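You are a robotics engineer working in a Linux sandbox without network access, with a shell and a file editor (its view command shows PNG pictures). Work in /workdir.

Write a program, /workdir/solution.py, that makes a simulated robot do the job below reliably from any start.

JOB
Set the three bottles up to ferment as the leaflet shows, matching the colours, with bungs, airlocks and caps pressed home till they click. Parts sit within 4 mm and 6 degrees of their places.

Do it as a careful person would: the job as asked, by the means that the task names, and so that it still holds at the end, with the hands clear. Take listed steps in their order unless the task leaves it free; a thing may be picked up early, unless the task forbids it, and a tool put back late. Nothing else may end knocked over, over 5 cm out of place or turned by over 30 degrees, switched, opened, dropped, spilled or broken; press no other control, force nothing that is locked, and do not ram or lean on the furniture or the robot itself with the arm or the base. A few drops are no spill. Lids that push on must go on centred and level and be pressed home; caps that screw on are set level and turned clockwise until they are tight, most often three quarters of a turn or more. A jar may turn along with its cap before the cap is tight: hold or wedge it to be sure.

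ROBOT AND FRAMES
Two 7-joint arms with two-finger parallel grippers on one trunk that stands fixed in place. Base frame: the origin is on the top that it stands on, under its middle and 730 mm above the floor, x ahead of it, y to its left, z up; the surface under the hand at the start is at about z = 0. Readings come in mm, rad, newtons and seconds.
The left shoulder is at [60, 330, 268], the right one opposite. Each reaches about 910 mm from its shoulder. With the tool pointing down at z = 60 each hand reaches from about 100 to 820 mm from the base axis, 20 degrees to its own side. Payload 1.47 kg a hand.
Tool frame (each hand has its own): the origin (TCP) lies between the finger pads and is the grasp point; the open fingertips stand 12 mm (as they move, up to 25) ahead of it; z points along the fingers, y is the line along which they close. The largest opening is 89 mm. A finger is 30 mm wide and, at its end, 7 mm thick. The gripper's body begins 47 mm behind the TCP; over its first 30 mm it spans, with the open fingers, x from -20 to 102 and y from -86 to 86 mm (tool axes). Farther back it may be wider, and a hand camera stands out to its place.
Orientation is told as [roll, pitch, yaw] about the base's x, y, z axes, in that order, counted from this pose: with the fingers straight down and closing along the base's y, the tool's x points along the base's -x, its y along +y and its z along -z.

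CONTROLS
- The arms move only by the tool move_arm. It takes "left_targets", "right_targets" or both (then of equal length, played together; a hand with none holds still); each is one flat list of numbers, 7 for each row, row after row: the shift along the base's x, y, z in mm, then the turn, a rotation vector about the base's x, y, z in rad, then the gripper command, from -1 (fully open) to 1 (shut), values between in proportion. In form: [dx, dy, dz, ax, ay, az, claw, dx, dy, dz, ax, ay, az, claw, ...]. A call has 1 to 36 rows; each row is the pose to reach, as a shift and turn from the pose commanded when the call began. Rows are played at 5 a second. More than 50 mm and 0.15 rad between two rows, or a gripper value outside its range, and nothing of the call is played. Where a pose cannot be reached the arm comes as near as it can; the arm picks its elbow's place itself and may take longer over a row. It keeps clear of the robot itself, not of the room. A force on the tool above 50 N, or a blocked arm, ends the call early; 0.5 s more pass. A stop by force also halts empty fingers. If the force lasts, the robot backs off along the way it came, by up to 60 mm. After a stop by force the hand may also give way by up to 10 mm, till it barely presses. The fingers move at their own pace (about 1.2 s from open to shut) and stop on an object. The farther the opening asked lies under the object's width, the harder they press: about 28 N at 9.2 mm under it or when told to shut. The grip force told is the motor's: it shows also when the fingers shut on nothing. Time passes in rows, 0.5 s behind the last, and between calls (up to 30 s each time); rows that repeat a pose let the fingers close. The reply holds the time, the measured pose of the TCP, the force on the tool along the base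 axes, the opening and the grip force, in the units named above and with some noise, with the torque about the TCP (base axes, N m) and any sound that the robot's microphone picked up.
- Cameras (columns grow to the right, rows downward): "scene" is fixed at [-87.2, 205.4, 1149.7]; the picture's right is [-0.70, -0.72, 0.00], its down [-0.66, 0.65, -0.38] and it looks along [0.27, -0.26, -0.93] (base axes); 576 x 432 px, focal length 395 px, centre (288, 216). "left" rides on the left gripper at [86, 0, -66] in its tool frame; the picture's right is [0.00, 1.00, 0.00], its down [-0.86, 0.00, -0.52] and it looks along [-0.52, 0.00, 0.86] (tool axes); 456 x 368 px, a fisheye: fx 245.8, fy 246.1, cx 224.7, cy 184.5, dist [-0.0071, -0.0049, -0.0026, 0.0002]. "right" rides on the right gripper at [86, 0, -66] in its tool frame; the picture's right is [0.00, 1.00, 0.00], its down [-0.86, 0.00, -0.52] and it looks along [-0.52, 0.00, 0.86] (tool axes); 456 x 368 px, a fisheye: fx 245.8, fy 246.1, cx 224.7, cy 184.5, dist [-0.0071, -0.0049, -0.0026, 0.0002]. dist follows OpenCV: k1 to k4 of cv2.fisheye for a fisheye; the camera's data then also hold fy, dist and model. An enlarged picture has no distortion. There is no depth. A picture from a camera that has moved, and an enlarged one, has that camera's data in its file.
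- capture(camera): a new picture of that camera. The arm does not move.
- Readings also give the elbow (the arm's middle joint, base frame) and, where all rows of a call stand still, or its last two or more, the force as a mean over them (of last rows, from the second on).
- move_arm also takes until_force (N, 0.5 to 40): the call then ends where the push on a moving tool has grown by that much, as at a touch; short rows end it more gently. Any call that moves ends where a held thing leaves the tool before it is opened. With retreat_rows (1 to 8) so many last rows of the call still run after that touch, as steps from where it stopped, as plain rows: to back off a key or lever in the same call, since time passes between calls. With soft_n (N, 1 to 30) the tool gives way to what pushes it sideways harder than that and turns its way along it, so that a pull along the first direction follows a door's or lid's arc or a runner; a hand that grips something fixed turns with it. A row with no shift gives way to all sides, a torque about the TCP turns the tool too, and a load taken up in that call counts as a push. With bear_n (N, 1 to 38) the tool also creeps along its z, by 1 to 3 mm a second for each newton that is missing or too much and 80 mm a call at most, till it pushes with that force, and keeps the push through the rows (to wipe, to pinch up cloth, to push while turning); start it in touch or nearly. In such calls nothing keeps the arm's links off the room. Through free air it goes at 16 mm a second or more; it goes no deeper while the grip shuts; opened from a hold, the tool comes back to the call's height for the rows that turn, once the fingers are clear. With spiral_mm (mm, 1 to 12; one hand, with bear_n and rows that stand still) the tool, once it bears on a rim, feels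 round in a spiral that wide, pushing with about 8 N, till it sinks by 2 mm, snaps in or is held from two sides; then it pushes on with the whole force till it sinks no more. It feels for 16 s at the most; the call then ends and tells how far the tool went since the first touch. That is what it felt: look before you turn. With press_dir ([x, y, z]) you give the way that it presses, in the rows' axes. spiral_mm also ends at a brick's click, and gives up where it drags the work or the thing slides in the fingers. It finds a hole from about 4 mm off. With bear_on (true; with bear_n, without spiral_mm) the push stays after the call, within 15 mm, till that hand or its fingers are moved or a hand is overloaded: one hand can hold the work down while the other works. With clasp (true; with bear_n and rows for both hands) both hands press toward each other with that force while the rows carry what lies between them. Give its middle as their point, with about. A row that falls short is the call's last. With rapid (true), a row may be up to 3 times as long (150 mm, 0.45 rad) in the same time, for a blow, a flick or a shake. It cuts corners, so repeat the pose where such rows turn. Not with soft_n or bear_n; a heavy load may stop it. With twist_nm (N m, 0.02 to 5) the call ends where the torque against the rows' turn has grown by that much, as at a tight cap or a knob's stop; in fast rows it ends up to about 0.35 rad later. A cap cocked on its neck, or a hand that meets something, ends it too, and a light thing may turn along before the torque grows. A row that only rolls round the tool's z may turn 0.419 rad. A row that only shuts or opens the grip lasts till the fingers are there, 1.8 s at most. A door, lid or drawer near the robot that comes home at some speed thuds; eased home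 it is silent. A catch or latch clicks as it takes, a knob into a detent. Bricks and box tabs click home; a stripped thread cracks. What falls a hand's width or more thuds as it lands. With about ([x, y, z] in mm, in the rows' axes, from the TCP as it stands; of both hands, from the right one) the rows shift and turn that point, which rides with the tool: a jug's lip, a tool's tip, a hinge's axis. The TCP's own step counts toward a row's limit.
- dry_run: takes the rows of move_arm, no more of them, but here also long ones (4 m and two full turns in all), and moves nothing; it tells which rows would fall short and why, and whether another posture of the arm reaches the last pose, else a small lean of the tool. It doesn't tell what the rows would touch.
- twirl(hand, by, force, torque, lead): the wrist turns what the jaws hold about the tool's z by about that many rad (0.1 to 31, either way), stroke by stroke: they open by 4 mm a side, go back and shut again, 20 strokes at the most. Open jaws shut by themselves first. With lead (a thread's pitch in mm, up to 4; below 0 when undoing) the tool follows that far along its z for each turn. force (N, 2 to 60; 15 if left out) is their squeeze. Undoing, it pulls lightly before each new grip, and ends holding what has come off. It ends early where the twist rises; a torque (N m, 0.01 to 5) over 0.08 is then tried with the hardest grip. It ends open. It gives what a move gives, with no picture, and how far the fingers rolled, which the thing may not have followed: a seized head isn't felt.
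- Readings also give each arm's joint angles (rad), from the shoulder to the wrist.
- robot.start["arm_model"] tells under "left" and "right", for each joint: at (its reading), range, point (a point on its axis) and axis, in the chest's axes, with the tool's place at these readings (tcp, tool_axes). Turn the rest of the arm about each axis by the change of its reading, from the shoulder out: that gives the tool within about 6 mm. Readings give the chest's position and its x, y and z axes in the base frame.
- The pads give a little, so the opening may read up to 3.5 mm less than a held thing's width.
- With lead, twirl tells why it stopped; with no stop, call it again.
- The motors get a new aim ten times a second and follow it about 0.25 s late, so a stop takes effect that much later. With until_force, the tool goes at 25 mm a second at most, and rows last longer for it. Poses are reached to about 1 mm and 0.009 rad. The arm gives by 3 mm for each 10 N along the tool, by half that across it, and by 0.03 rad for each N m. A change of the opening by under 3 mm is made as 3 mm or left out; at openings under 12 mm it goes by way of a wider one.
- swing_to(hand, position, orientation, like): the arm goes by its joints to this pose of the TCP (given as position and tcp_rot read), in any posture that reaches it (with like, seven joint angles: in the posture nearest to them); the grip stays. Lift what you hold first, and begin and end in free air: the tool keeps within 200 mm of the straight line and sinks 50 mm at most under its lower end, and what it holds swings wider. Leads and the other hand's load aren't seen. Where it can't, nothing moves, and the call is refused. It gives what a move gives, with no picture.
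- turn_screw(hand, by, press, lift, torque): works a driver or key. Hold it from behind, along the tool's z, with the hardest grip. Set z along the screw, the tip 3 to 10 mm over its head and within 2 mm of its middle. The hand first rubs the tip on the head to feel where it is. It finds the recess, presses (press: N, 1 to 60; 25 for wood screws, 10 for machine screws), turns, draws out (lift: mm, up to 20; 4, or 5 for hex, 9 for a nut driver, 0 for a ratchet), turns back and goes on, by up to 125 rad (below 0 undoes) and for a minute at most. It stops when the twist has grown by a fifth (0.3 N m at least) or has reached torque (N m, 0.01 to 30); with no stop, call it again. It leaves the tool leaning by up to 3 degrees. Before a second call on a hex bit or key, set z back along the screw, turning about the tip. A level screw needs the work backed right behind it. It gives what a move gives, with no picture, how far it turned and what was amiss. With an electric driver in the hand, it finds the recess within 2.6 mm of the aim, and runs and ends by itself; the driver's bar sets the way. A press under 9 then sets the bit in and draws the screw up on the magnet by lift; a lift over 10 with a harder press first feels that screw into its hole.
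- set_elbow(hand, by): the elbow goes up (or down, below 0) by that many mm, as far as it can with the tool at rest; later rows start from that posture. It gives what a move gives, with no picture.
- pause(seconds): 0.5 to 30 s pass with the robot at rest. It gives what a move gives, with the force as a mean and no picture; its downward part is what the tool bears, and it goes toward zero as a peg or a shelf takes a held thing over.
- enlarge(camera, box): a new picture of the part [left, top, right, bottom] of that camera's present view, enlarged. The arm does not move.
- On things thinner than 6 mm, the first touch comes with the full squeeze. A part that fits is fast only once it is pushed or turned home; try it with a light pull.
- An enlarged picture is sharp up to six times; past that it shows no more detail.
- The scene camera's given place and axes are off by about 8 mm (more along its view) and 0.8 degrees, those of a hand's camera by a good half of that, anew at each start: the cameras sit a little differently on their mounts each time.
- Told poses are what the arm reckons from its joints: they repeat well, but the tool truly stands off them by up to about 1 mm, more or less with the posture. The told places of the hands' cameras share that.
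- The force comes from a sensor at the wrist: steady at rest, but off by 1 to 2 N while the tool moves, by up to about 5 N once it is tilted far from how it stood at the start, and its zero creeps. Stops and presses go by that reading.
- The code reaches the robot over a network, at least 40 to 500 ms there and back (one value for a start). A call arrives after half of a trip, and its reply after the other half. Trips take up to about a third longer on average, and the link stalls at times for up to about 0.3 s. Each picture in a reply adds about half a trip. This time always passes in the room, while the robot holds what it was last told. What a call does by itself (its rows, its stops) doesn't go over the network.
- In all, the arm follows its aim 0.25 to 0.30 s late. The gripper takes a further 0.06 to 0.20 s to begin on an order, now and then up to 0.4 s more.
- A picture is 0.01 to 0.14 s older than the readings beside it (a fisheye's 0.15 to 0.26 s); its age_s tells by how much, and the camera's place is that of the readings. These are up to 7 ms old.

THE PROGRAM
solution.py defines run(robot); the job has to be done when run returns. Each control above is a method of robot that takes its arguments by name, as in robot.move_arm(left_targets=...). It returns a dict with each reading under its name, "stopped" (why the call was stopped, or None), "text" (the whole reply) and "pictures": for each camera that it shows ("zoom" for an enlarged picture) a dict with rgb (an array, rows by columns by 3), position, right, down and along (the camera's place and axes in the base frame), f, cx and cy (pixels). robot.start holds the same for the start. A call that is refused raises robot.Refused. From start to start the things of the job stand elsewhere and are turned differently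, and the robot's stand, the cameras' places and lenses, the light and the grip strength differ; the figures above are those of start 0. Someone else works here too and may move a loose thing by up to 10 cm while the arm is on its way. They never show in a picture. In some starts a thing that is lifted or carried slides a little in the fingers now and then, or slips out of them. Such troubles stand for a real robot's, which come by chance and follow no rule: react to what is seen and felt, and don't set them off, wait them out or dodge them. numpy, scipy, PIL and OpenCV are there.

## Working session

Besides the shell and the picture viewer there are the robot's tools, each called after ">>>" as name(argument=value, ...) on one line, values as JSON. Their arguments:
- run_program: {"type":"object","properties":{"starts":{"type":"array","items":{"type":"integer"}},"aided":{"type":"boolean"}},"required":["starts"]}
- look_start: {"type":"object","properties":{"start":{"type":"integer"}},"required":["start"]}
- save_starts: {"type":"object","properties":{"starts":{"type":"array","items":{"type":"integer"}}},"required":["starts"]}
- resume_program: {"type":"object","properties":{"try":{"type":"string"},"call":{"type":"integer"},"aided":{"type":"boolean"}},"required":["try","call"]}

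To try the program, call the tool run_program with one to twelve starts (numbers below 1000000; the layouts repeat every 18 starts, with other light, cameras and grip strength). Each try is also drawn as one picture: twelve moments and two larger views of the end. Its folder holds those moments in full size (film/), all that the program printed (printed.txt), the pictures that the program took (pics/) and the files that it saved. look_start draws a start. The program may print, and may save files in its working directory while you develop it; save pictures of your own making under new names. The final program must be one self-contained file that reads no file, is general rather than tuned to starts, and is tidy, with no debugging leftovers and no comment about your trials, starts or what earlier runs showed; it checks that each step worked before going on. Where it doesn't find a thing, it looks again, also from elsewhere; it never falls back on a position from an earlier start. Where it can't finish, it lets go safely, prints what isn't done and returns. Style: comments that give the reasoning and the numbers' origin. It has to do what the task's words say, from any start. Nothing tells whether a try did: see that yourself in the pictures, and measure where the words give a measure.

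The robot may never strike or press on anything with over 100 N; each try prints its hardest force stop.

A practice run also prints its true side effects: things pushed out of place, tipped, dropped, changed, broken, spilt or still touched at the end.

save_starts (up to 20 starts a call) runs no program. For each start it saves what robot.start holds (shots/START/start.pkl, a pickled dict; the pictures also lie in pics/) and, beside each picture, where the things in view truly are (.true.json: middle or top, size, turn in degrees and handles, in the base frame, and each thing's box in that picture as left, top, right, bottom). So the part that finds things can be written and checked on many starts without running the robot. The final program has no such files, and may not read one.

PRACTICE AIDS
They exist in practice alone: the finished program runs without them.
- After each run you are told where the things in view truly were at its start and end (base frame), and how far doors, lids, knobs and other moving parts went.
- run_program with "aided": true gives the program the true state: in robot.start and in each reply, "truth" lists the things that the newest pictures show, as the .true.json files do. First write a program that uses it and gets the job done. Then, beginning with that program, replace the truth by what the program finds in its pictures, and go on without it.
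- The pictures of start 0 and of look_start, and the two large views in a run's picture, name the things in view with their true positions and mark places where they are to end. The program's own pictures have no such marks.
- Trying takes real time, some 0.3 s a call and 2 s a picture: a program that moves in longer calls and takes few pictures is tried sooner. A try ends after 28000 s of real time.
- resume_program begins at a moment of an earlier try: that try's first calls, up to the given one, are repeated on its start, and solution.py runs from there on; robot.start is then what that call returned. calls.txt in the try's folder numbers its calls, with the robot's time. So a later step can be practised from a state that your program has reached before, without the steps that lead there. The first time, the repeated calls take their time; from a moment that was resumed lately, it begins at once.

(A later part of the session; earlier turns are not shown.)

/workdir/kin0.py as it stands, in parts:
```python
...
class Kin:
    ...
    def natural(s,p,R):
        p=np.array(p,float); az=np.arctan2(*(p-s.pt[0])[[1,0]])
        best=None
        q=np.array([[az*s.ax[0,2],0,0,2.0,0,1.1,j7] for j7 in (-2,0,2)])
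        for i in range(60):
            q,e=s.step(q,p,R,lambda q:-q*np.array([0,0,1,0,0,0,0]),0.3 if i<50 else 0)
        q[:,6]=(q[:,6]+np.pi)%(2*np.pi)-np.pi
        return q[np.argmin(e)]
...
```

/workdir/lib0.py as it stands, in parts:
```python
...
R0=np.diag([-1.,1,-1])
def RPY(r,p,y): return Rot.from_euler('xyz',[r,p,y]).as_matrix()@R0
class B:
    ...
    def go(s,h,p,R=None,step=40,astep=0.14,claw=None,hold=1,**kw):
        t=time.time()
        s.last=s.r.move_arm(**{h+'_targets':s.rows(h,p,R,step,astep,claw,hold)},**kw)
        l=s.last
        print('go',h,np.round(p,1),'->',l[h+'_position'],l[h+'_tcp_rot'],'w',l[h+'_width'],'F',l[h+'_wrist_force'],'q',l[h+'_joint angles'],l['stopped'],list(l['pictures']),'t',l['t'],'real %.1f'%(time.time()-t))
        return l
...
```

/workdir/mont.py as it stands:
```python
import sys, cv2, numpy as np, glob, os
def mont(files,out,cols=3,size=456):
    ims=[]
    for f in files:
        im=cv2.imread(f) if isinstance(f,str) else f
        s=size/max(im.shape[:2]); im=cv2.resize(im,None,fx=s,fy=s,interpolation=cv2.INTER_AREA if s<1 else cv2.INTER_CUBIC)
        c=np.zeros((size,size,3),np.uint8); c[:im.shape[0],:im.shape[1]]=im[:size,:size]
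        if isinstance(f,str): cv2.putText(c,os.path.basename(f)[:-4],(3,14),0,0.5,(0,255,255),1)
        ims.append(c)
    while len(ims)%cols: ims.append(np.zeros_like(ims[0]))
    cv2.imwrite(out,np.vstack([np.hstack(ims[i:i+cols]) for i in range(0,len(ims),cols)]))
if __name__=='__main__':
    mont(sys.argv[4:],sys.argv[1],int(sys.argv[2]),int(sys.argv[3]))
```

```bash
cd /workdir; grep -v '^zoom' runs/004_start0/printed.txt | cut -c1-260 | head -22; ls runs/004_start0/pics | grep png | tr '\n' ' '
```

```text
   pred [ 0.36  -0.234  0.204  1.932  0.047  1.439 -2.589]
go left [400 100 350] -> [399.3, 100.2, 349.9] [0.0, 0.0, 0.0] w 88.8 F [-0.2, 0.0, -0.1] q [0.358, -0.236, 0.206, 1.934, 0.049, 1.438, -2.59] None [] t 1.6 real 0.7
   fk err [ 0.4 -0.4  0. ]
swing left [400, 300, 350] [0.  0.  1.5] like [ 0.09 -0.46  0.    2.13  0.    1.47 -1.55] -> [399.5, 300.3, 350.2] [-0.002, -0.002, 1.499] [0.099, -0.463, -0.009, 2.133, -0.005, 1.471, -1.552] 3.7 real 0.8 t: 3.7 None
   pred [-0.168 -0.239 -0.113  1.94  -0.027  1.439 -0.916]
go left [450 450 350] -> [450.5, 450.2, 349.8] [0.002, 0.003, 2.501] w 88.8 F [-0.3, 0.0, 0.1] q [-0.161, -0.239, -0.122, 1.941, -0.024, 1.438, -0.915] None [] t 6.1 real 1.0
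   fk err [-0.5 -0.1 -0.1]
   pred [ 0.396 -0.515  0.273  2.152  0.133  1.49  -1.518]
go left [300 100 350] -> [299.2, 99.5, 350.1] [0.004, 0.0, 0.997] w 88.8 F [-0.2, 0.3, -0.2] q [0.421, -0.51, 0.257, 2.15, 0.124, 1.491, -1.51] None [] t 9.2 real 1.6
   fk err [-0.  -0.2 -0.2]
   pred [ 0.439 -0.54   0.403  2.475 -0.598  0.69  -1.919]
go left [400  50 330] -> [400.9, 50.0, 329.4] [-0.007, -0.801, 0.005] w 88.8 F [-0.3, 0.3, 0.0] q [0.419, -0.545, 0.415, 2.48, -0.588, 0.675, -1.925] None [] t 11.9 real 1.0
   fk err [0.3 0.3 0.4]
swing left [400, 60, 330] [0. 0. 3.] like [ 0.67 -0.15 -0.    1.92 -0.    1.38  0.53] -> [400.1, 60.1, 329.4] [0.002, -0.003, 2.999] [0.595, -0.152, 0.068, 1.913, 0.014, 1.382, 0.517] 15.5 real 1.6 t: 15.5 None
swing left [400, 60, 330] [0. 0. 0.] like [ 0.67 -0.15 -0.    1.92 -0.    1.38 -2.47] -> [399.7, 59.7, 330.2] [0.0, -0.002, -0.004] [0.75, -0.155, -0.072, 1.915, -0.012, 1.379, -2.463] 19.7 real 1.7 t: 19.7 None
swing right [400, -260, 380] [ 0.     1.    -1.571] like [-0.41 -0.36 -0.    2.21  0.9   1.75 -2.03] -> [399.6, -259.6, 380.5] [0.002, 1.0, -1.571] [-0.382, -0.363, -0.024, 2.21, 0.895, 1.74, -2.026] 25.7 real 2.5 t: 25.7 None
   pred [ 0.647 -0.153  0.022  1.915  0.003  1.38  -0.902]
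go left [400  60 330] -> [400.7, 61.0, 329.6] [0.0, -0.003, 1.576] w 88.8 F [-0.2, 0.1, -0.1] q [0.628, -0.15, 0.038, 1.913, 0.003, 1.382, -0.901] None [] t 29.2 real 1.3
   fk err [ 0.4  0.  -0.4]
   pred [ 0.629 -0.154  0.038  1.915  0.006  1.38  -0.905]
go left [400  60 330] -> [399.8, 59.7, 330.5] [0.003, 0.005, 1.564] w 36.0 F [-0.3, 0.2, 0.0] q [0.628, -0.154, 0.037, 1.913, 0.012, 1.381, -0.915] None [] t 31.8 real 0.8
   fk err [0.3 0.  0.5]
000_left.png 000_right.png 000_scene.png 013_right.png 014_zoom.png 016_right.png 017_zoom.png 018_right.png 019_zoom.png 022_right.png 023_zoom.png 025_right.png 026_zoom.png 034_scene.png 
```

```bash
cd /workdir; cat >> lib0.py <<'EOF'
from kin0 import *
def rpy(R): return [float(x) for x in Rot.from_matrix(R@R0.T).as_euler('xyz')]
def tool(z,x):
    z=np.array(z,float); z/=np.linalg.norm(z); x=np.array(x,float); x=x-z*(x@z); x/=np.linalg.norm(x)
    return np.c_[x,np.cross(z,x),z]
def swing(b,h,p,R,quiet=False):
    q=Kin(b.r.start,h).natural(p,R)
    try:
        b.last=l=b.r.swing_to(hand=h,position=[float(x) for x in p],orientation=rpy(R),like=[float(x) for x in q])
        if not quiet: print('swing',h,np.round(p),'like',q.round(2),'->',l[h+'_position'],l[h+'_joint angles'],l['t'], l['stopped'])
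        return True
    except b.r.Refused as e: print('refused',h,p,q.round(2),e); return False
EOF
cat > solution.py <<'EOF'
import sys; sys.path.insert(0,'/workdir')
from lib0 import *
def run(robot):
    b=B(robot)
    swing(b,'left',[400,260,300],RPY(0,0,1.5))
    b.go('right',[400,-400,400])
    swing(b,'right',[400,-130,480],tool([0,1,0.45],[0,0,1]))
    def z(P,half):
        c=robot.capture(camera='right')['pictures']['right']
        v=np.array(P,float)-c['position']; x,y,zz=v@c['right'],v@c['down'],v@c['along']
        r=np.hypot(x,y); th=np.arctan2(r,zz); u=c['cx']+c['f']*th*x/r; w=c['cy']+c['f']*th*y/r; hp=half/np.linalg.norm(v)*c['f']
        robot.enlarge(camera='right',box=[int(max(0,u-hp)),int(max(0,w-hp)),int(min(456,u+hp)),int(min(368,w+hp))])
    for yaw,claw in ((np.pi/2,-1),(np.pi,-1),(np.pi,0.2),(3*np.pi/2,0.2)):
        b.go('left',[400,260,480],RPY(0,0,yaw),claw=claw,hold=6)
        z([400,260,620],190)
        z([400,260,530],100)
EOF
```

```text
(no output)
```

>>> run_program(starts=[0])

```text
start 0: the program crashed; ended at 7 s after 6 calls; force stops 0; side effects: none; picture: runs/005_start0/film.png
truly, at the start (base frame, mm): plum wine bottle middle [511.0, 117.0, 75.0], turned 16.0 degrees; airlock float middle [276.0, -287.0, 24.0], turned 114.0 degrees; cider bottle middle [562.0, 345.0, 75.0], turned 63.0 degrees; airlock float middle [132.0, 186.0, 24.0], turned -118.0 degrees; gooseberry wine bottle middle [220.0, 167.0, 75.0], turned -90.0 degrees; airlock float middle [429.0, -25.0, 24.0], turned 80.0 degrees; thermometer middle [362.0, -478.0, 84.0], turned -88.0 degrees; purple bung middle [294.0, 287.0, 15.0], turned -39.0 degrees; airlock middle [245.0, -476.0, 16.0], turned -13.0 degrees; dust cap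 middle [186.0, -169.0, 8.0], turned 47.0 degrees; yellow bung middle [201.0, 75.0, 15.0], turned 17.0 degrees; airlock middle [302.0, -110.0, 34.0], turned 88.0 degrees; dust cap middle [69.0, -62.0, 8.0], turned 95.0 degrees; green bung middle [467.0, 31.0, 15.0], turned -120.0 degrees; airlock middle [381.0, -204.0, 34.0], turned -78.0 degrees; dust cap middle [85.0, -237.0, 8.0], turned -38.0 degrees
truly, at the end (base frame, mm): plum wine bottle middle [511.0, 117.0, 75.0], turned 16.0 degrees; airlock float middle [276.0, -287.0, 24.0], turned 114.0 degrees; cider bottle middle [562.0, 345.0, 75.0], turned 63.0 degrees; airlock float middle [132.0, 186.0, 24.0], turned -118.0 degrees; gooseberry wine bottle middle [220.0, 167.0, 75.0], turned -90.0 degrees; airlock float middle [429.0, -25.0, 24.0], turned 80.0 degrees; thermometer middle [362.0, -478.0, 84.0], turned -88.0 degrees; purple bung middle [294.0, 287.0, 15.0], turned -39.0 degrees; airlock middle [245.0, -476.0, 16.0], turned -13.0 degrees; dust cap middle [186.0, -169.0, 8.0], turned 47.0 degrees; yellow bung middle [201.0, 75.0, 15.0], turned 17.0 degrees; airlock middle [302.0, -110.0, 34.0], turned 88.0 degrees; dust cap middle [69.0, -62.0, 8.0], turned 95.0 degrees; green bung middle [467.0, 31.0, 15.0], turned -120.0 degrees; airlock middle [381.0, -204.0, 34.0], turned -78.0 degrees; dust cap middle [85.0, -237.0, 8.0], turned -38.0 degrees
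swing left [400 260 300] like [ 0.2  -0.45 -0.    2.27 -0.    1.33 -1.44] -> [399.5, 260.6, 300.2] [0.206, -0.452, -0.002, 2.267, -0.002, 1.325, -1.438] 2.0 None
go right [ 400 -400  400] -> [399.9, -400.2, 399.9] [0.0, -0.002, 0.0] w 88.8 F [0.2, -0.3, 0.0] q [-1.126, -0.557, 0.627, 1.934, 0.318, 1.669, 2.599] None [] t 3.7 real 0.7
refused right [400, -130, 480] [-0.15 -0.31 -0.    2.54  1.83  1.94 -2.14] it found no way there; nothing moved
go left [400 260 480] -> [399.7, 259.5, 479.5] [0.005, 0.002, 1.569] w 88.8 F [-0.3, -0.1, -0.1] q [0.201, -0.307, 0.0, 1.616, 0.003, 1.838, -1.37] None [] t 6.6 real 1.2
Traceback (most recent call last):
  File "solution.py", line 15, in run
    z([400,260,620],190)
    ~^^^^^^^^^^^^^^^^^^^
  File "solution.py", line 12, in z
    robot.enlarge(camera='right',box=[int(max(0,u-hp)),int(max(0,w-hp)),int(min(456,u+hp)),int(min(368,w+hp))])
    ~~~~~~~~~~~~~^^^^^^^^^^^^^^^^^^^^^^^^^^^^^^^^^^^^^^^^^^^^^^^^^^^^^^^^^^^^^^^^^^^^^^^^^^^^^^^^^^^^^^^^^^^^^^
Refused: 563 is not a number from 0 to 456
```

```bash
cd /workdir; d=$(ls -d runs/* | tail -1); cut -c1-200 $d/printed.txt; python3 mont.py v/a.png 4 456 $d/pics/*zoom.png
```

```text
swing left [400 260 300] like [ 0.2  -0.45 -0.    2.27 -0.    1.33 -1.44] -> [399.5, 260.6, 300.2] [0.206, -0.452, -0.002, 2.267, -0.002, 1.325, -1.438] 2.0 None
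go right [ 400 -400  400] -> [399.9, -400.2, 399.9] [0.0, -0.002, 0.0] w 88.8 F [0.2, -0.3, 0.0] q [-1.126, -0.557, 0.627, 1.934, 0.318, 1.669, 2.599] None [] t 3.7 real 0.7
refused right [400, -130, 480] [-0.15 -0.31 -0.    2.54  1.83  1.94 -2.14] it found no way there; nothing moved
go left [400 260 480] -> [399.7, 259.5, 479.5] [0.005, 0.002, 1.569] w 88.8 F [-0.3, -0.1, -0.1] q [0.201, -0.307, 0.0, 1.616, 0.003, 1.838, -1.37] None [] t 6.6 real 1.2
Traceback (most recent call last):
  File "solution.py", line 15, in run
    z([400,260,620],190)
    ~^^^^^^^^^^^^^^^^^^^
  File "solution.py", line 12, in z
    robot.enlarge(camera='right',box=[int(max(0,u-hp)),int(max(0,w-hp)),int(min(456,u+hp)),int(min(368,w+hp))])
    ~~~~~~~~~~~~~^^^^^^^^^^^^^^^^^^^^^^^^^^^^^^^^^^^^^^^^^^^^^^^^^^^^^^^^^^^^^^^^^^^^^^^^^^^^^^^^^^^^^^^^^^^^^^
Refused: 563 is not a number from 0 to 456[ WARN:0@0.010] global loadsave.cpp:275 findDecoder imread_('runs/005_start0/pics/*zoom.png'): can't open/read file: check file path/integrity
Traceback (most recent call last):
  File "/workdir/mont.py", line 13, in <module>
    mont(sys.argv[4:],sys.argv[1],int(sys.argv[2]),int(sys.argv[3]))
    ~~~~^^^^^^^^^^^^^^^^^^^^^^^^^^^^^^^^^^^^^^^^^^^^^^^^^^^^^^^^^^^^
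  File "/workdir/mont.py", line 6, in mont
    s=size/max(im.shape[:2]); im=cv2.resize(im,None,fx=s,fy=s,interpolation=cv2.INTER_AREA if s<1 else cv2.INTER_CUBIC)
               ^^^^^^^^
AttributeError: 'NoneType' object has no attribute 'shape'
```

View /workdir/v/a.png

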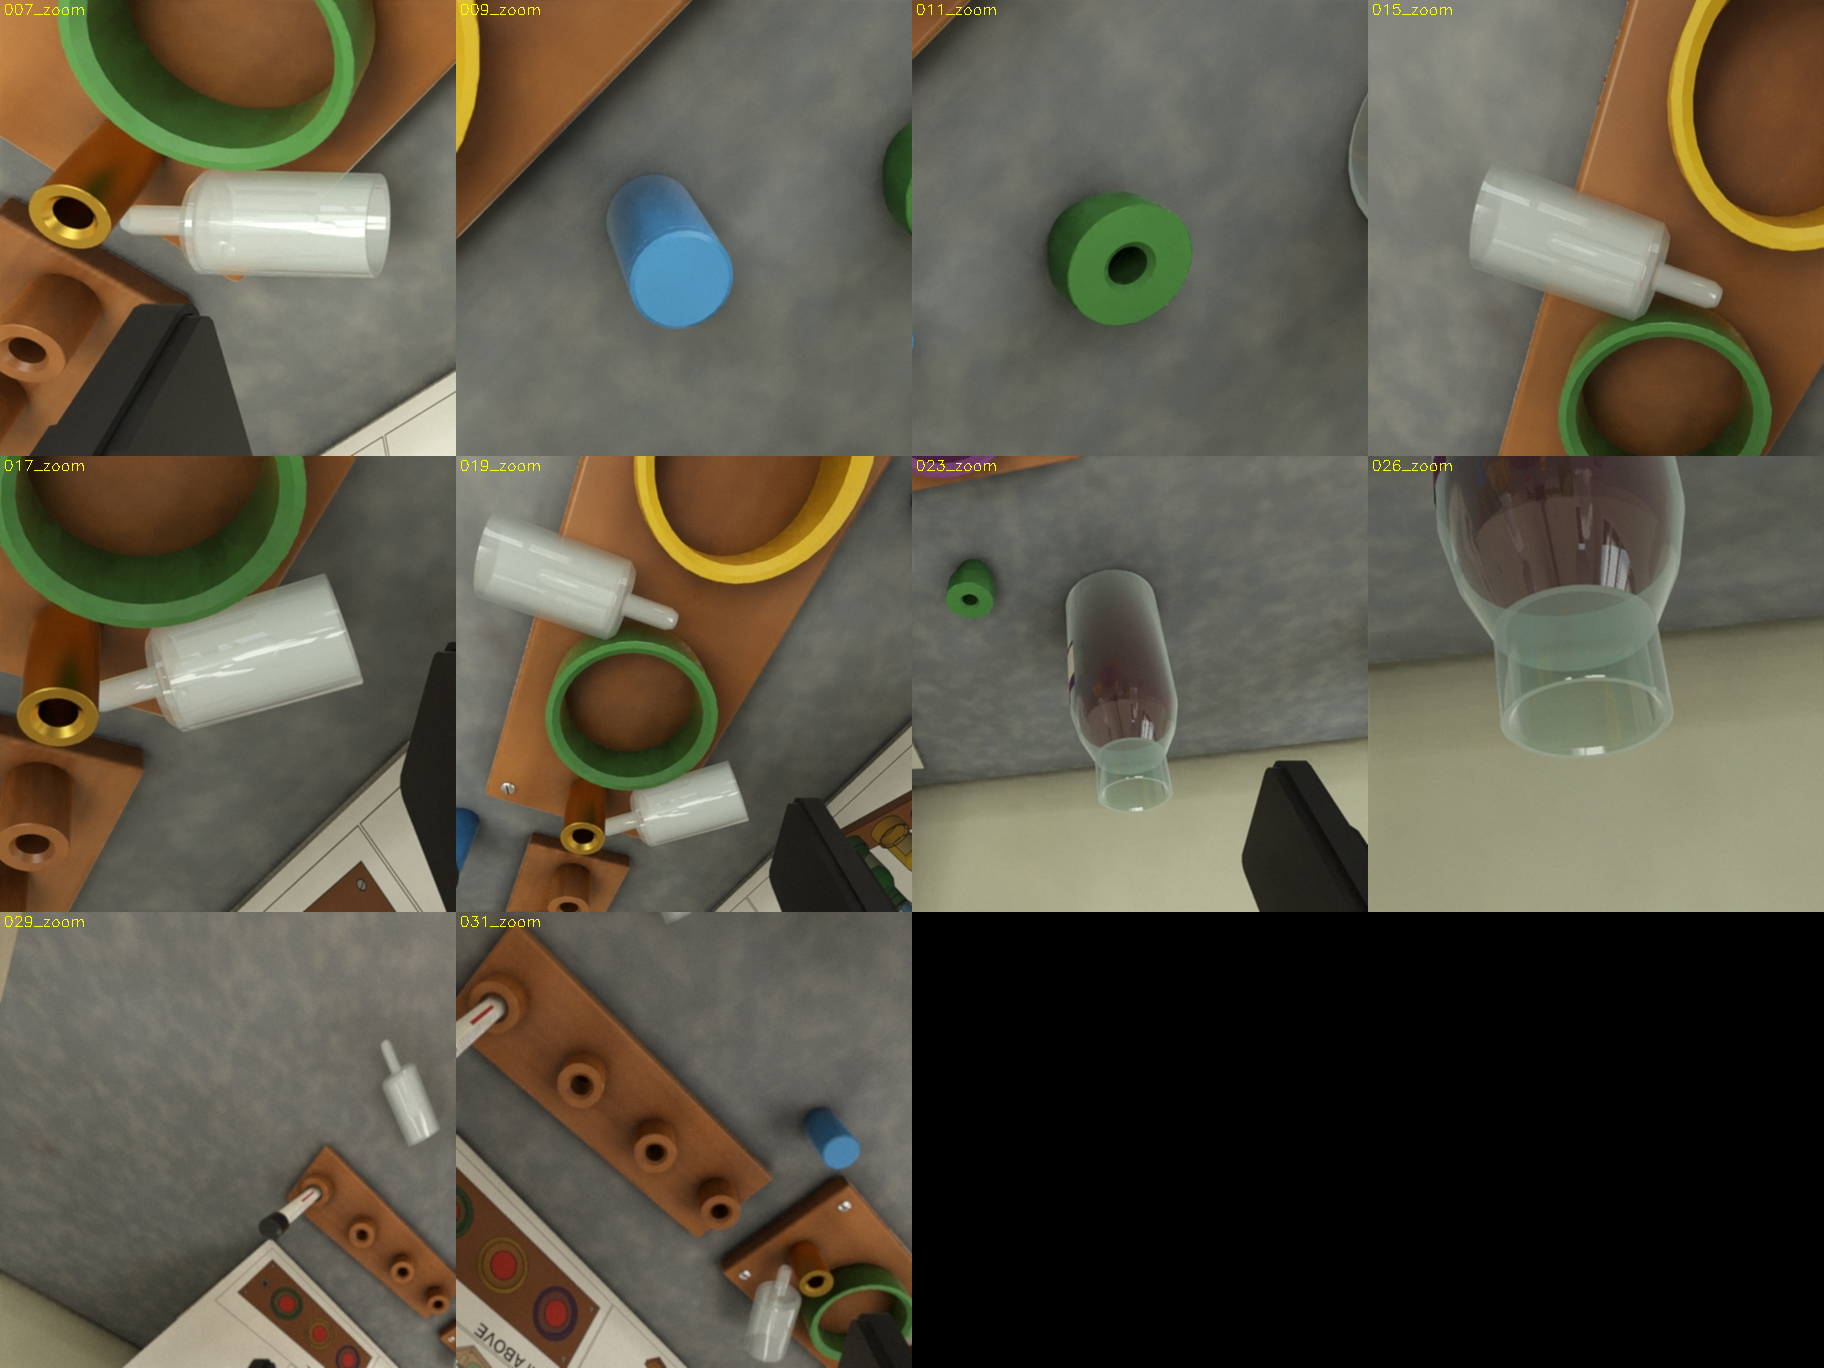

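```bash
cd /workdir; python3 - <<'EOF'
s=open('solution.py').read()
s=s.replace("    swing(b,'right',[400,-130,480],tool([0,1,0.45],[0,0,1]))","    b.go('right',[400,-260,420],RPY(0,0,np.pi/2))\n    b.go('right',[400,-130,500],tool([0,1,0.45],[0,0,1]))")
open('solution.py','w').write(s)
EOF
rm v/a.png
```

```text
(no output)
```

>>> run_program(starts=[0])

```text
start 0: the program ran to its end; ended at 28 s after 24 calls; force stops 0; side effects: none; picture: runs/006_start0/film.png
truly, at the start (base frame, mm): plum wine bottle middle [511.0, 117.0, 75.0], turned 16.0 degrees; airlock float middle [276.0, -287.0, 24.0], turned 114.0 degrees; cider bottle middle [562.0, 345.0, 75.0], turned 63.0 degrees; airlock float middle [132.0, 186.0, 24.0], turned -118.0 degrees; gooseberry wine bottle middle [220.0, 167.0, 75.0], turned -90.0 degrees; airlock float middle [429.0, -25.0, 24.0], turned 80.0 degrees; thermometer middle [362.0, -478.0, 84.0], turned -88.0 degrees; purple bung middle [294.0, 287.0, 15.0], turned -39.0 degrees; airlock middle [245.0, -476.0, 16.0], turned -13.0 degrees; dust cap middle [186.0, -169.0, 8.0], turned 47.0 degrees; yellow bung middle [201.0, 75.0, 15.0], turned 17.0 degrees; airlock middle [302.0, -110.0, 34.0], turned 88.0 degrees; dust cap middle [69.0, -62.0, 8.0], turned 95.0 degrees; green bung middle [467.0, 31.0, 15.0], turned -120.0 degrees; airlock middle [381.0, -204.0, 34.0], turned -78.0 degrees; dust cap middle [85.0, -237.0, 8.0], turned -38.0 degrees
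truly, at the end (base frame, mm): plum wine bottle middle [511.0, 117.0, 75.0], turned 16.0 degrees; airlock float middle [276.0, -287.0, 24.0], turned 114.0 degrees; cider bottle middle [562.0, 345.0, 75.0], turned 63.0 degrees; airlock float middle [132.0, 186.0, 24.0], turned -118.0 degrees; gooseberry wine bottle middle [220.0, 167.0, 75.0], turned -90.0 degrees; airlock float middle [429.0, -25.0, 24.0], turned 80.0 degrees; thermometer middle [362.0, -478.0, 84.0], turned -88.0 degrees; purple bung middle [294.0, 287.0, 15.0], turned -39.0 degrees; airlock middle [245.0, -476.0, 16.0], turned -13.0 degrees; dust cap middle [186.0, -169.0, 8.0], turned 47.0 degrees; yellow bung middle [201.0, 75.0, 15.0], turned 17.0 degrees; airlock middle [302.0, -110.0, 34.0], turned 88.0 degrees; dust cap middle [69.0, -62.0, 8.0], turned 95.0 degrees; green bung middle [467.0, 31.0, 15.0], turned -120.0 degrees; airlock middle [381.0, -204.0, 34.0], turned -78.0 degrees; dust cap middle [85.0, -237.0, 8.0], turned -38.0 degrees
swing left [400 260 300] like [ 0.2  -0.45 -0.    2.27 -0.    1.33 -1.44] -> [399.4, 260.8, 300.3] [0.204, -0.454, -0.002, 2.267, 0.0, 1.325, -1.436] 2.0 None
go right [ 400 -400  400] -> [400.1, -399.9, 400.2] [0.0, -0.002, 0.0] w 88.8 F [0.2, -0.2, 0.0] q [-1.126, -0.557, 0.627, 1.932, 0.318, 1.67, 2.601] None [] t 3.7 real 0.7
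go right [ 400 -260  420] -> [400.1, -259.7, 420.0] [-0.002, 0.003, 1.573] w 88.8 F [0.2, 0.0, 0.0] q [-0.644, -0.506, 0.579, 1.862, 0.267, 1.705, 1.484] None [] t 6.9 real 1.4
go right [ 400 -130  500] -> [399.9, -130.3, 499.5] [-3.136, 1.149, 1.576] w 88.8 F [0.0, -0.4, 0.1] q [1.766, -1.871, -1.114, 2.63, 0.119, 0.297, -1.292] None [] t 12.4 real 2.7
go left [400 260 480] -> [399.5, 259.6, 479.1] [0.0, -0.003, 1.571] w 88.8 F [-0.2, 0.0, 0.0] q [0.201, -0.312, 0.005, 1.623, -0.002, 1.833, -1.367] None [] t 15.2 real 1.4
go left [400 260 480] -> [400.7, 259.9, 480.5] [0.003, 0.003, 3.14] w 88.8 F [-0.3, 0.1, -0.2] q [-0.031, -0.318, 0.168, 1.618, 0.058, 1.833, 0.141] None [] t 20.0 real 1.9
go left [400 260 480] -> [400.0, 260.3, 480.4] [-0.002, -0.002, 3.14] w 36.0 F [-0.1, 0.0, 0.0] q [-0.031, -0.314, 0.169, 1.614, 0.052, 1.84, 0.141] None [] t 22.5 real 0.9
go left [400 260 480] -> [400.2, 259.5, 479.7] [0.0, 0.002, -1.571] w 36.0 F [-0.1, 0.1, 0.1] q [-0.278, -0.337, 0.346, 1.616, 0.115, 1.843, 1.651] None [] t 27.3 real 1.9
```

```bash
cd /workdir; d=$(ls -d runs/* | tail -1); python3 mont.py v/a.png 4 456 $d/pics/*zoom.png
```

```text
(no output)
```

View /workdir/v/a.png

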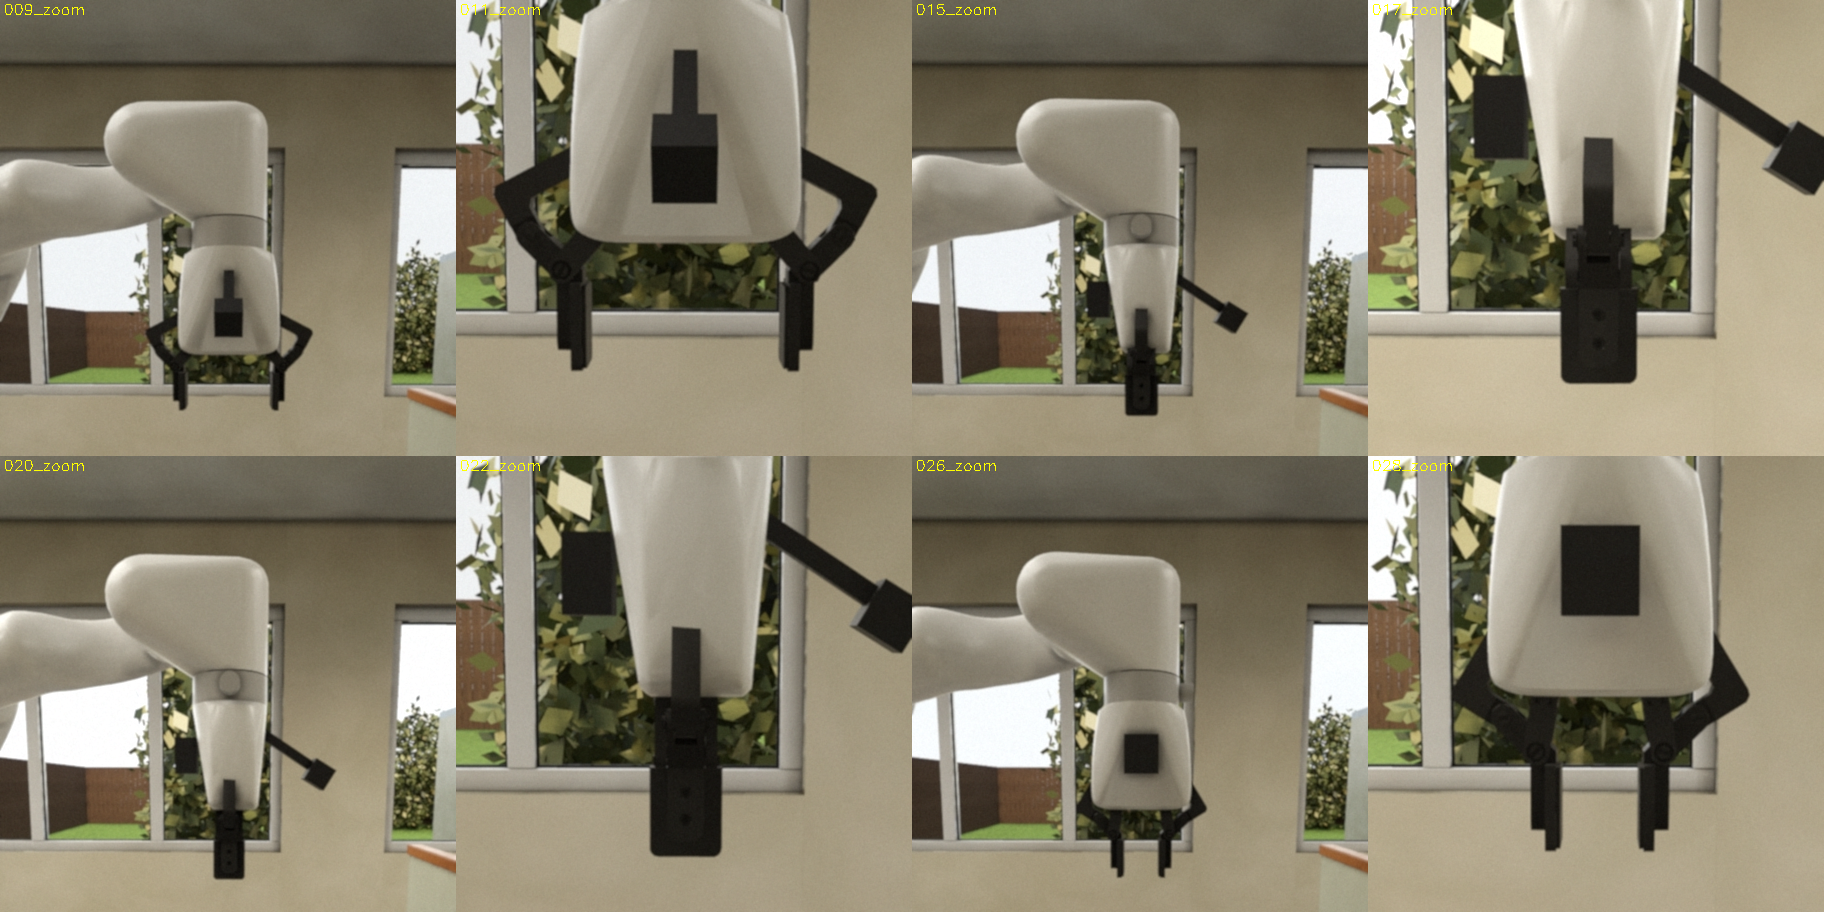

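```bash
cd /workdir
cat > cam0.py <<'EOF'
import numpy as np, cv2, json, pickle
from scipy.spatial.transform import Rotation as Rot
class View:
    def __init__(s,pic,mount=None):
        s.rgb=pic['rgb']; s.told=np.array(pic['position'],float)
        A=np.array([pic['right'],pic['down'],pic['along']],float).T
        u,_,vt=np.linalg.svd(A); s.A0=u@vt
        s.f=np.array([pic['f'],pic.get('fy',pic['f'])]); s.c=np.array([pic['cx'],pic['cy']]); s.k=pic.get('dist') if pic.get('model')=='fisheye' else None
        s.set(np.zeros(6) if mount is None else mount)
    def set(s,m):
        s.pos=s.told+s.A0@m[:3]; s.A=s.A0@Rot.from_rotvec(m[3:]).as_matrix()
    def project(s,P):
        c=(np.asarray(P,float)-s.pos)@s.A
        if s.k is None: return s.c+s.f*c[...,:2]/np.maximum(c[...,2:],1e-3)-0.5
        r=np.maximum(np.hypot(c[...,0],c[...,1]),1e-9); t=np.arctan2(r,c[...,2]); t2=t*t; k=s.k
        d=t*(1+t2*(k[0]+t2*(k[1]+t2*(k[2]+t2*k[3]))))
        return s.c+s.f*c[...,:2]*(d/r)[...,None]-0.5
    def ray(s,uv):
        m=(np.asarray(uv,float)+0.5-s.c)/s.f
        if s.k is None: c=np.concatenate([m,np.ones(m.shape[:-1]+(1,))],-1)
        else:
            d=np.maximum(np.hypot(m[...,0],m[...,1]),1e-9); t=d.copy(); k=s.k
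            for _ in range(5):
                t2=t*t; t=d/(1+t2*(k[0]+t2*(k[1]+t2*(k[2]+t2*k[3]))))
            c=np.concatenate([m*(np.sin(t)/d)[...,None],np.cos(t)[...,None]],-1)
        return (c/np.linalg.norm(c,axis=-1,keepdims=True))@s.A.T
    def hit(s,uv,z):
        r=s.ray(uv); return s.pos+r*((z-s.pos[2])/r[...,2:])
    def ortho(s,z,box=(-50,850,-800,800),res=2,img=None):
        xs=np.arange(box[1],box[0],-res); ys=np.arange(box[3],box[2],-res)
        X,Y=np.meshgrid(xs,ys,indexing='ij'); uv=s.project(np.dstack([X,Y,np.full(X.shape,z)])).astype(np.float32)
        return cv2.remap(s.rgb if img is None else img,uv[...,0],uv[...,1],cv2.INTER_LINEAR)
def load(path):
    d=json.load(open(path.replace('.png','.json'))); d['rgb']=cv2.imread(path)[...,::-1].copy(); return d
def truth(s):
    th={}
    for c in ('scene','left','right'):
        for t in json.load(open(f'/workdir/shots/{s%18}/pics/000_{c}.true.json'))['things']: th[(t['name'],tuple(t['centre']))]=t
    return list(th.values())
EOF
cat > /tmp/o.py <<'EOF'
import sys; sys.path.insert(0,'/workdir')
from cam0 import *
ims=[]
for s in range(18):
    d=pickle.load(open(f'shots/{s}/start.pkl','rb'))
    v=View(d['pictures']['scene']); o=v.ortho(0,(-200,1000,-900,900),4)
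    for x in range(0,1000,200): cv2.line(o,(0,(1000-x)//4),(450,(1000-x)//4),(255,255,0),1)
    for y in range(-800,900,200): cv2.line(o,((900-y)//4,0),((900-y)//4,300),(255,255,0),1)
    cv2.putText(o,str(s),(5,25),0,1,(255,0,0),2); ims.append(o)
ims+=[ims[0]*0]*2
cv2.imwrite('v/a.png',np.vstack([np.hstack(ims[i:i+4]) for i in range(0,20,4)])[...,::-1])
EOF
python3 /tmp/o.py
```

```text
(no output)
```

View /workdir/v/a.png

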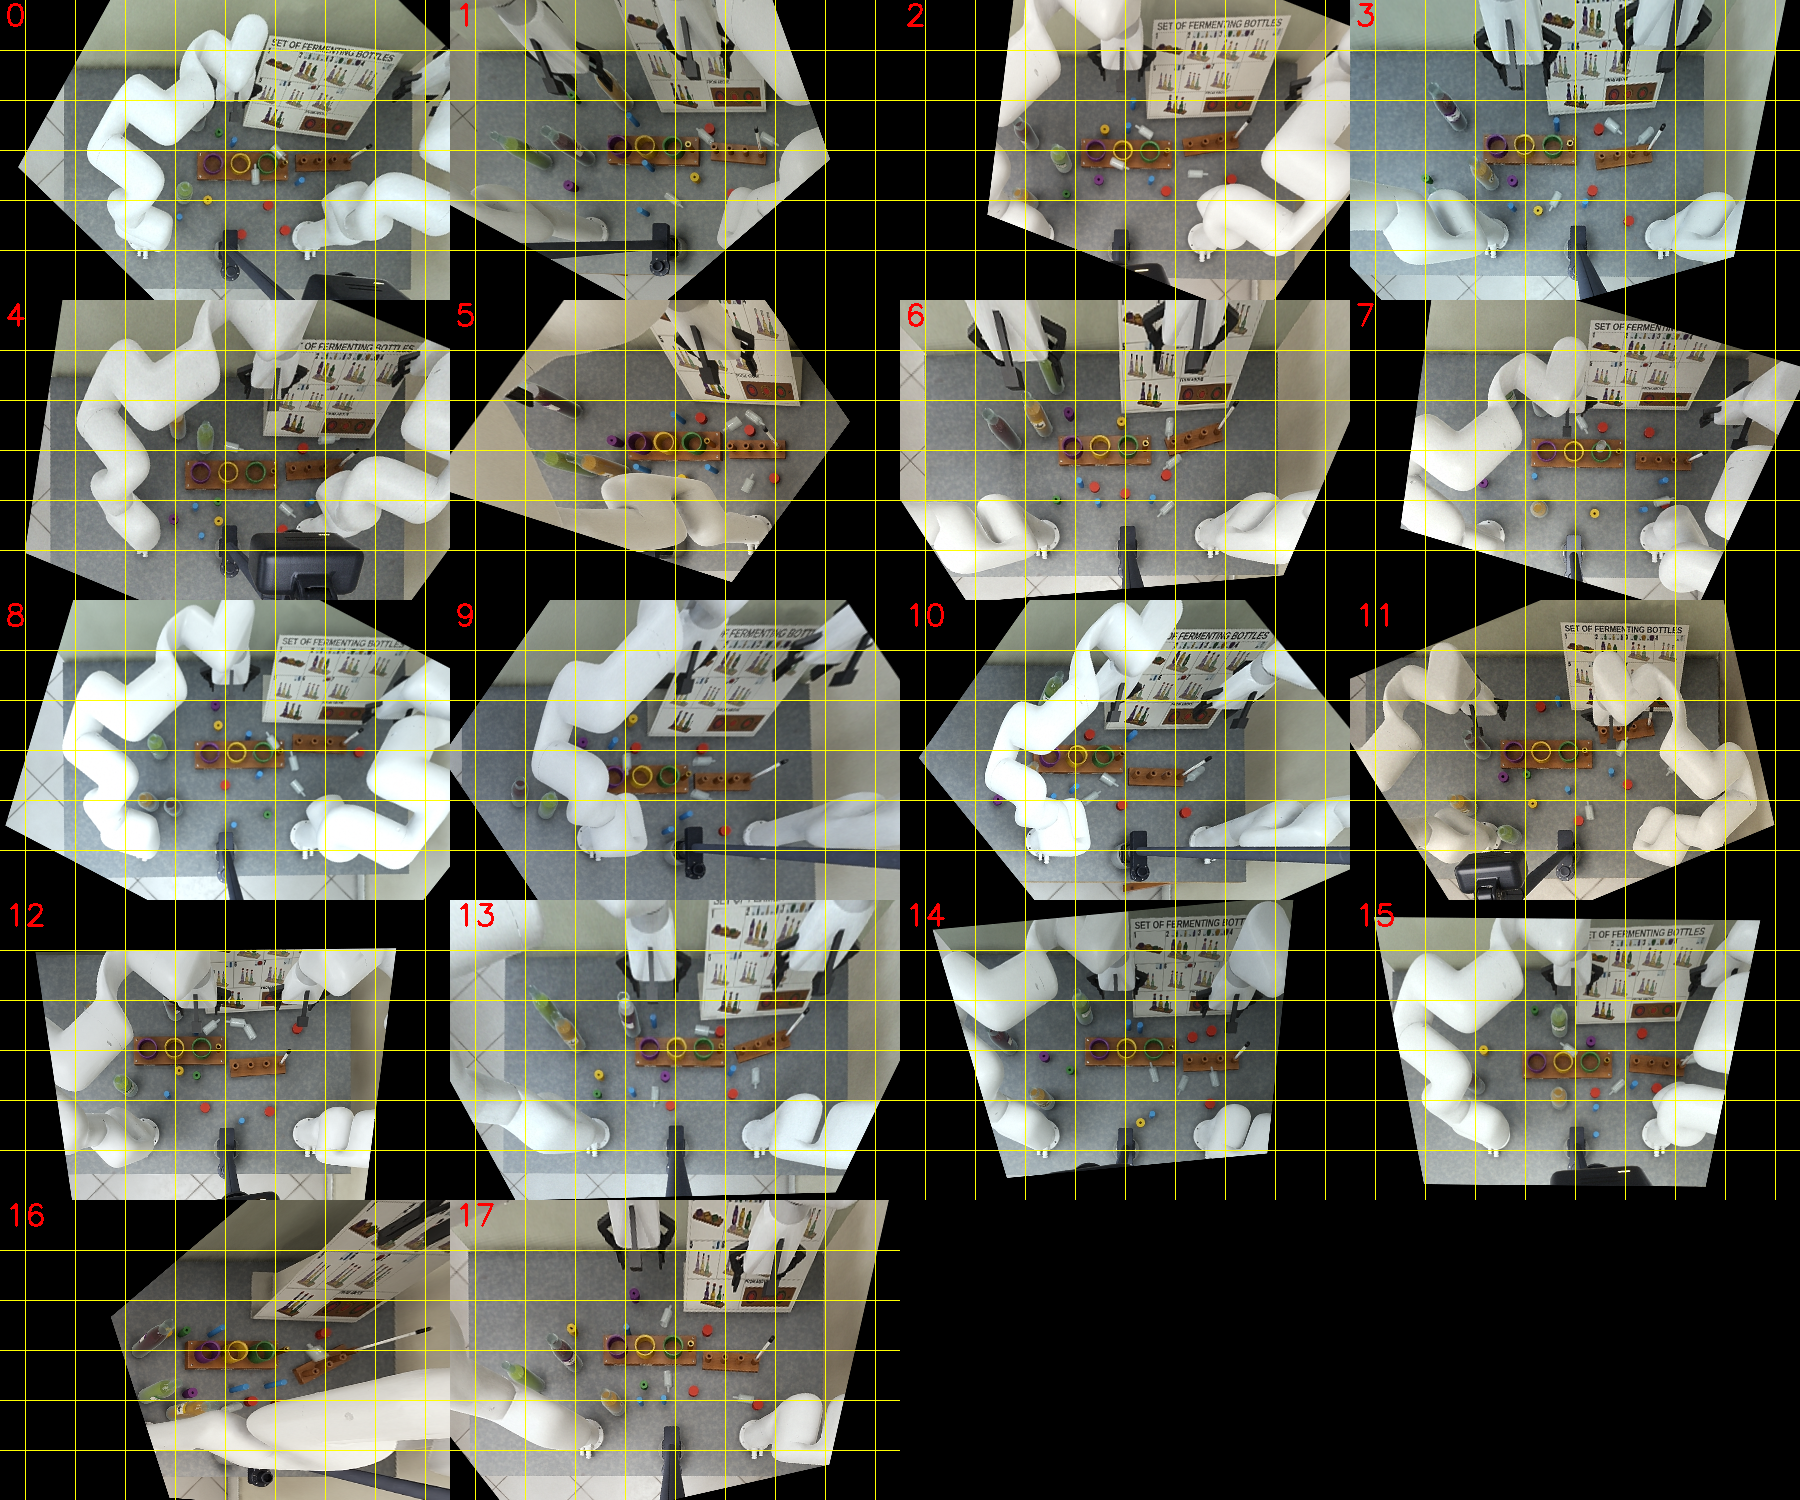

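```bash
cd /workdir; cat > /tmp/c.py <<'EOF'
import sys; sys.path.insert(0,'/workdir')
from cam0 import *
import collections
st=collections.defaultdict(list)
def grey(v):
    X,Y=np.meshgrid(np.arange(150,620,10),np.arange(-450,600,10)); P=np.c_[X.ravel(),Y.ravel(),0*X.ravel()]
    uv=np.round(v.project(P)).astype(int); h,w=v.rgb.shape[:2]
    ok=(uv[:,0]>20)&(uv[:,0]<w-20)&(uv[:,1]>0)&(uv[:,1]<(h if v.k is None else 220))&((P-v.pos)@v.A[:,2]>0)
    return np.median(v.rgb[uv[ok,1],uv[ok,0]],0)
for s in range(18):
    d=pickle.load(open(f'shots/{s}/start.pkl','rb')); line=[]
    for c in ('left','right'):
        v=View(d['pictures'][c]); g=grey(v); line.append(g)
        im=v.rgb/g*110; hsv=cv2.cvtColor((im/255).astype(np.float32),cv2.COLOR_RGB2HSV)
        for t in json.load(open(f'shots/{s}/pics/000_{c}.true.json'))['things']:
            P=np.array(t['centre']); 
            if 'bung' in t['name']: P=P+[0,0,8]
            u,w=np.round(v.project(P)).astype(int)
            if 40<u<416 and 5<w<220 and 'box' in t: st[t['name']].append(np.median(hsv[w-2:w+3,u-2:u+3].reshape(-1,3),0))
    print(s,line)
np.set_printoptions(suppress=True,precision=2)
for k,v in st.items():
    v=np.array(v); v[:,0]=np.where(v[:,0]>345,v[:,0]-360,v[:,0]); print(k,len(v),np.percentile(v,[5,25,50,75,95],axis=0).T.round(2).tolist())
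EOF
python3 /tmp/c.py
```

```text
0 [array([83., 81., 73.]), array([99., 91., 81.])]
1 [array([127., 126., 122.]), array([117., 118., 111.])]
2 [array([96., 96., 96.]), array([103., 100.,  99.])]
3 [array([109., 116., 122.]), array([107., 114., 119.])]
4 [array([83., 85., 81.]), array([93., 90., 86.])]
5 [array([106., 100.,  96.]), array([110., 106.,  99.])]
6 [array([90., 89., 85.]), array([117., 109., 104.])]
7 [array([86., 86., 84.]), array([79., 78., 77.])]
8 [array([ 94., 100., 102.]), array([107., 115., 119.])]
9 [array([95., 98., 97.]), array([89., 91., 90.])]
10 [array([100.,  97.,  95.]), array([103., 105., 106.])]
11 [array([ 97., 102., 100.]), array([95., 96., 92.])]
12 [array([112., 114., 111.]), array([87., 90., 86.])]
13 [array([109., 105., 104.]), array([108., 102., 101.])]
14 [array([86., 87., 82.]), array([76., 75., 71.])]
15 [array([105., 101.,  96.]), array([87., 82., 77.])]
16 [array([109.5, 111. , 112. ]), array([100.,  97.,  94.])]
17 [array([105., 104., 102.]), array([96., 93., 89.])]
plum wine bottle 9 [[-14.48, -12.59, 11.16, 334.82, 341.09], [0.11, 0.14, 0.22, 0.27, 0.31], [0.2, 0.22, 0.28, 0.33, 0.4]]
airlock float 49 [[205.98, 207.78, 208.78, 209.42, 210.46], [0.43, 0.61, 0.65, 0.69, 0.71], [0.34, 0.47, 0.55, 0.79, 0.88]]
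purple bung 15 [[282.08, 285.32, 287.75, 290.23, 292.06], [0.48, 0.52, 0.54, 0.6, 0.72], [0.19, 0.28, 0.4, 0.48, 0.57]]
green bung 14 [[112.5, 115.11, 116.43, 117.91, 119.17], [0.42, 0.44, 0.46, 0.52, 0.75], [0.1, 0.26, 0.44, 0.52, 0.57]]
airlock 63 [[112.48, 171.85, 182.7, 190.83, 200.44], [0.03, 0.05, 0.07, 0.09, 0.12], [0.66, 0.73, 0.78, 0.83, 0.92]]
thermometer 18 [[21.85, 41.23, 86.8, 151.72, 202.66], [0.02, 0.04, 0.06, 0.07, 0.41], [0.17, 0.41, 0.66, 0.8, 0.9]]
dust cap 52 [[4.58, 5.47, 5.87, 6.2, 6.74], [0.5, 0.71, 0.75, 0.79, 0.8], [0.6, 0.68, 0.7, 0.76, 0.83]]
yellow bung 14 [[39.31, 44.59, 46.6, 48.05, 49.34], [0.73, 0.76, 0.8, 0.9, 1.0], [0.3, 0.5, 0.68, 0.82, 0.86]]
gooseberry wine bottle 6 [[68.73, 73.19, 77.74, 79.49, 80.03], [0.41, 0.43, 0.46, 0.47, 0.52], [0.34, 0.37, 0.39, 0.45, 0.52]]
cider bottle 6 [[37.19, 37.69, 39.04, 39.49, 40.15], [0.49, 0.55, 0.59, 0.61, 0.63], [0.42, 0.59, 0.61, 0.66, 0.68]]
```

```bash
cd /workdir; cat > solution.py <<'EOF'
import sys; sys.path.insert(0,'/workdir')
from lib0 import *
np.set_printoptions(suppress=True,precision=2,linewidth=200)
def run(robot):
    h='left'; l=robot.start
    cp=np.array(l[h+'_position']); cR=RPY(*l[h+'_tcp_rot'])
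    def go(p,R,hold=0,step=40,tag=''):
        nonlocal cp,cR
        p=np.array(p,float); d=p-cp; w=Rot.from_matrix(R@cR.T).as_rotvec()
        n=max(1,int(np.ceil(max(np.linalg.norm(d)/step,np.linalg.norm(w)/0.14)))); rows=[]
        for i in list(range(1,n+1))+[n]*hold: rows+=list(d*i/n)+list(w*i/n)+[-1]
        l=robot.move_arm(left_targets=[float(x) for x in rows]); cp,cR=p,R
        e=np.array(l[h+'_position'])-p; ew=Rot.from_matrix(RPY(*l[h+'_tcp_rot'])@R.T).as_rotvec()*1000
        l2=robot.pause(seconds=0.5)
        e2=np.array(l2[h+'_position'])-p; ew2=Rot.from_matrix(RPY(*l2[h+'_tcp_rot'])@R.T).as_rotvec()*1000
        print(tag,d.round(1),e,ew.round(0),'|',e2,ew2.round(0))
    R=RPY(0,0,1)
    go([400,100,300],R); go([400,100,300],R); go([400,100,300],R,3)
    go([400,100,250],R); go([400,100,230],R,0,5); go([400,100,250],R,2);
    go([350,300,250],R); go([400,100,250],R); go([400,0,250],R); go([400,100,250],R)
    for dx in (0.3,0.6,0.9,1.2,0.9,0.6,0.3,0,1,2,1,0): go([400+dx,100,250],R)
    for a in (3,6,9,6,3,0): go([400,100,250],RPY(a/1000,0,1))
EOF
```

```text
(no output)
```

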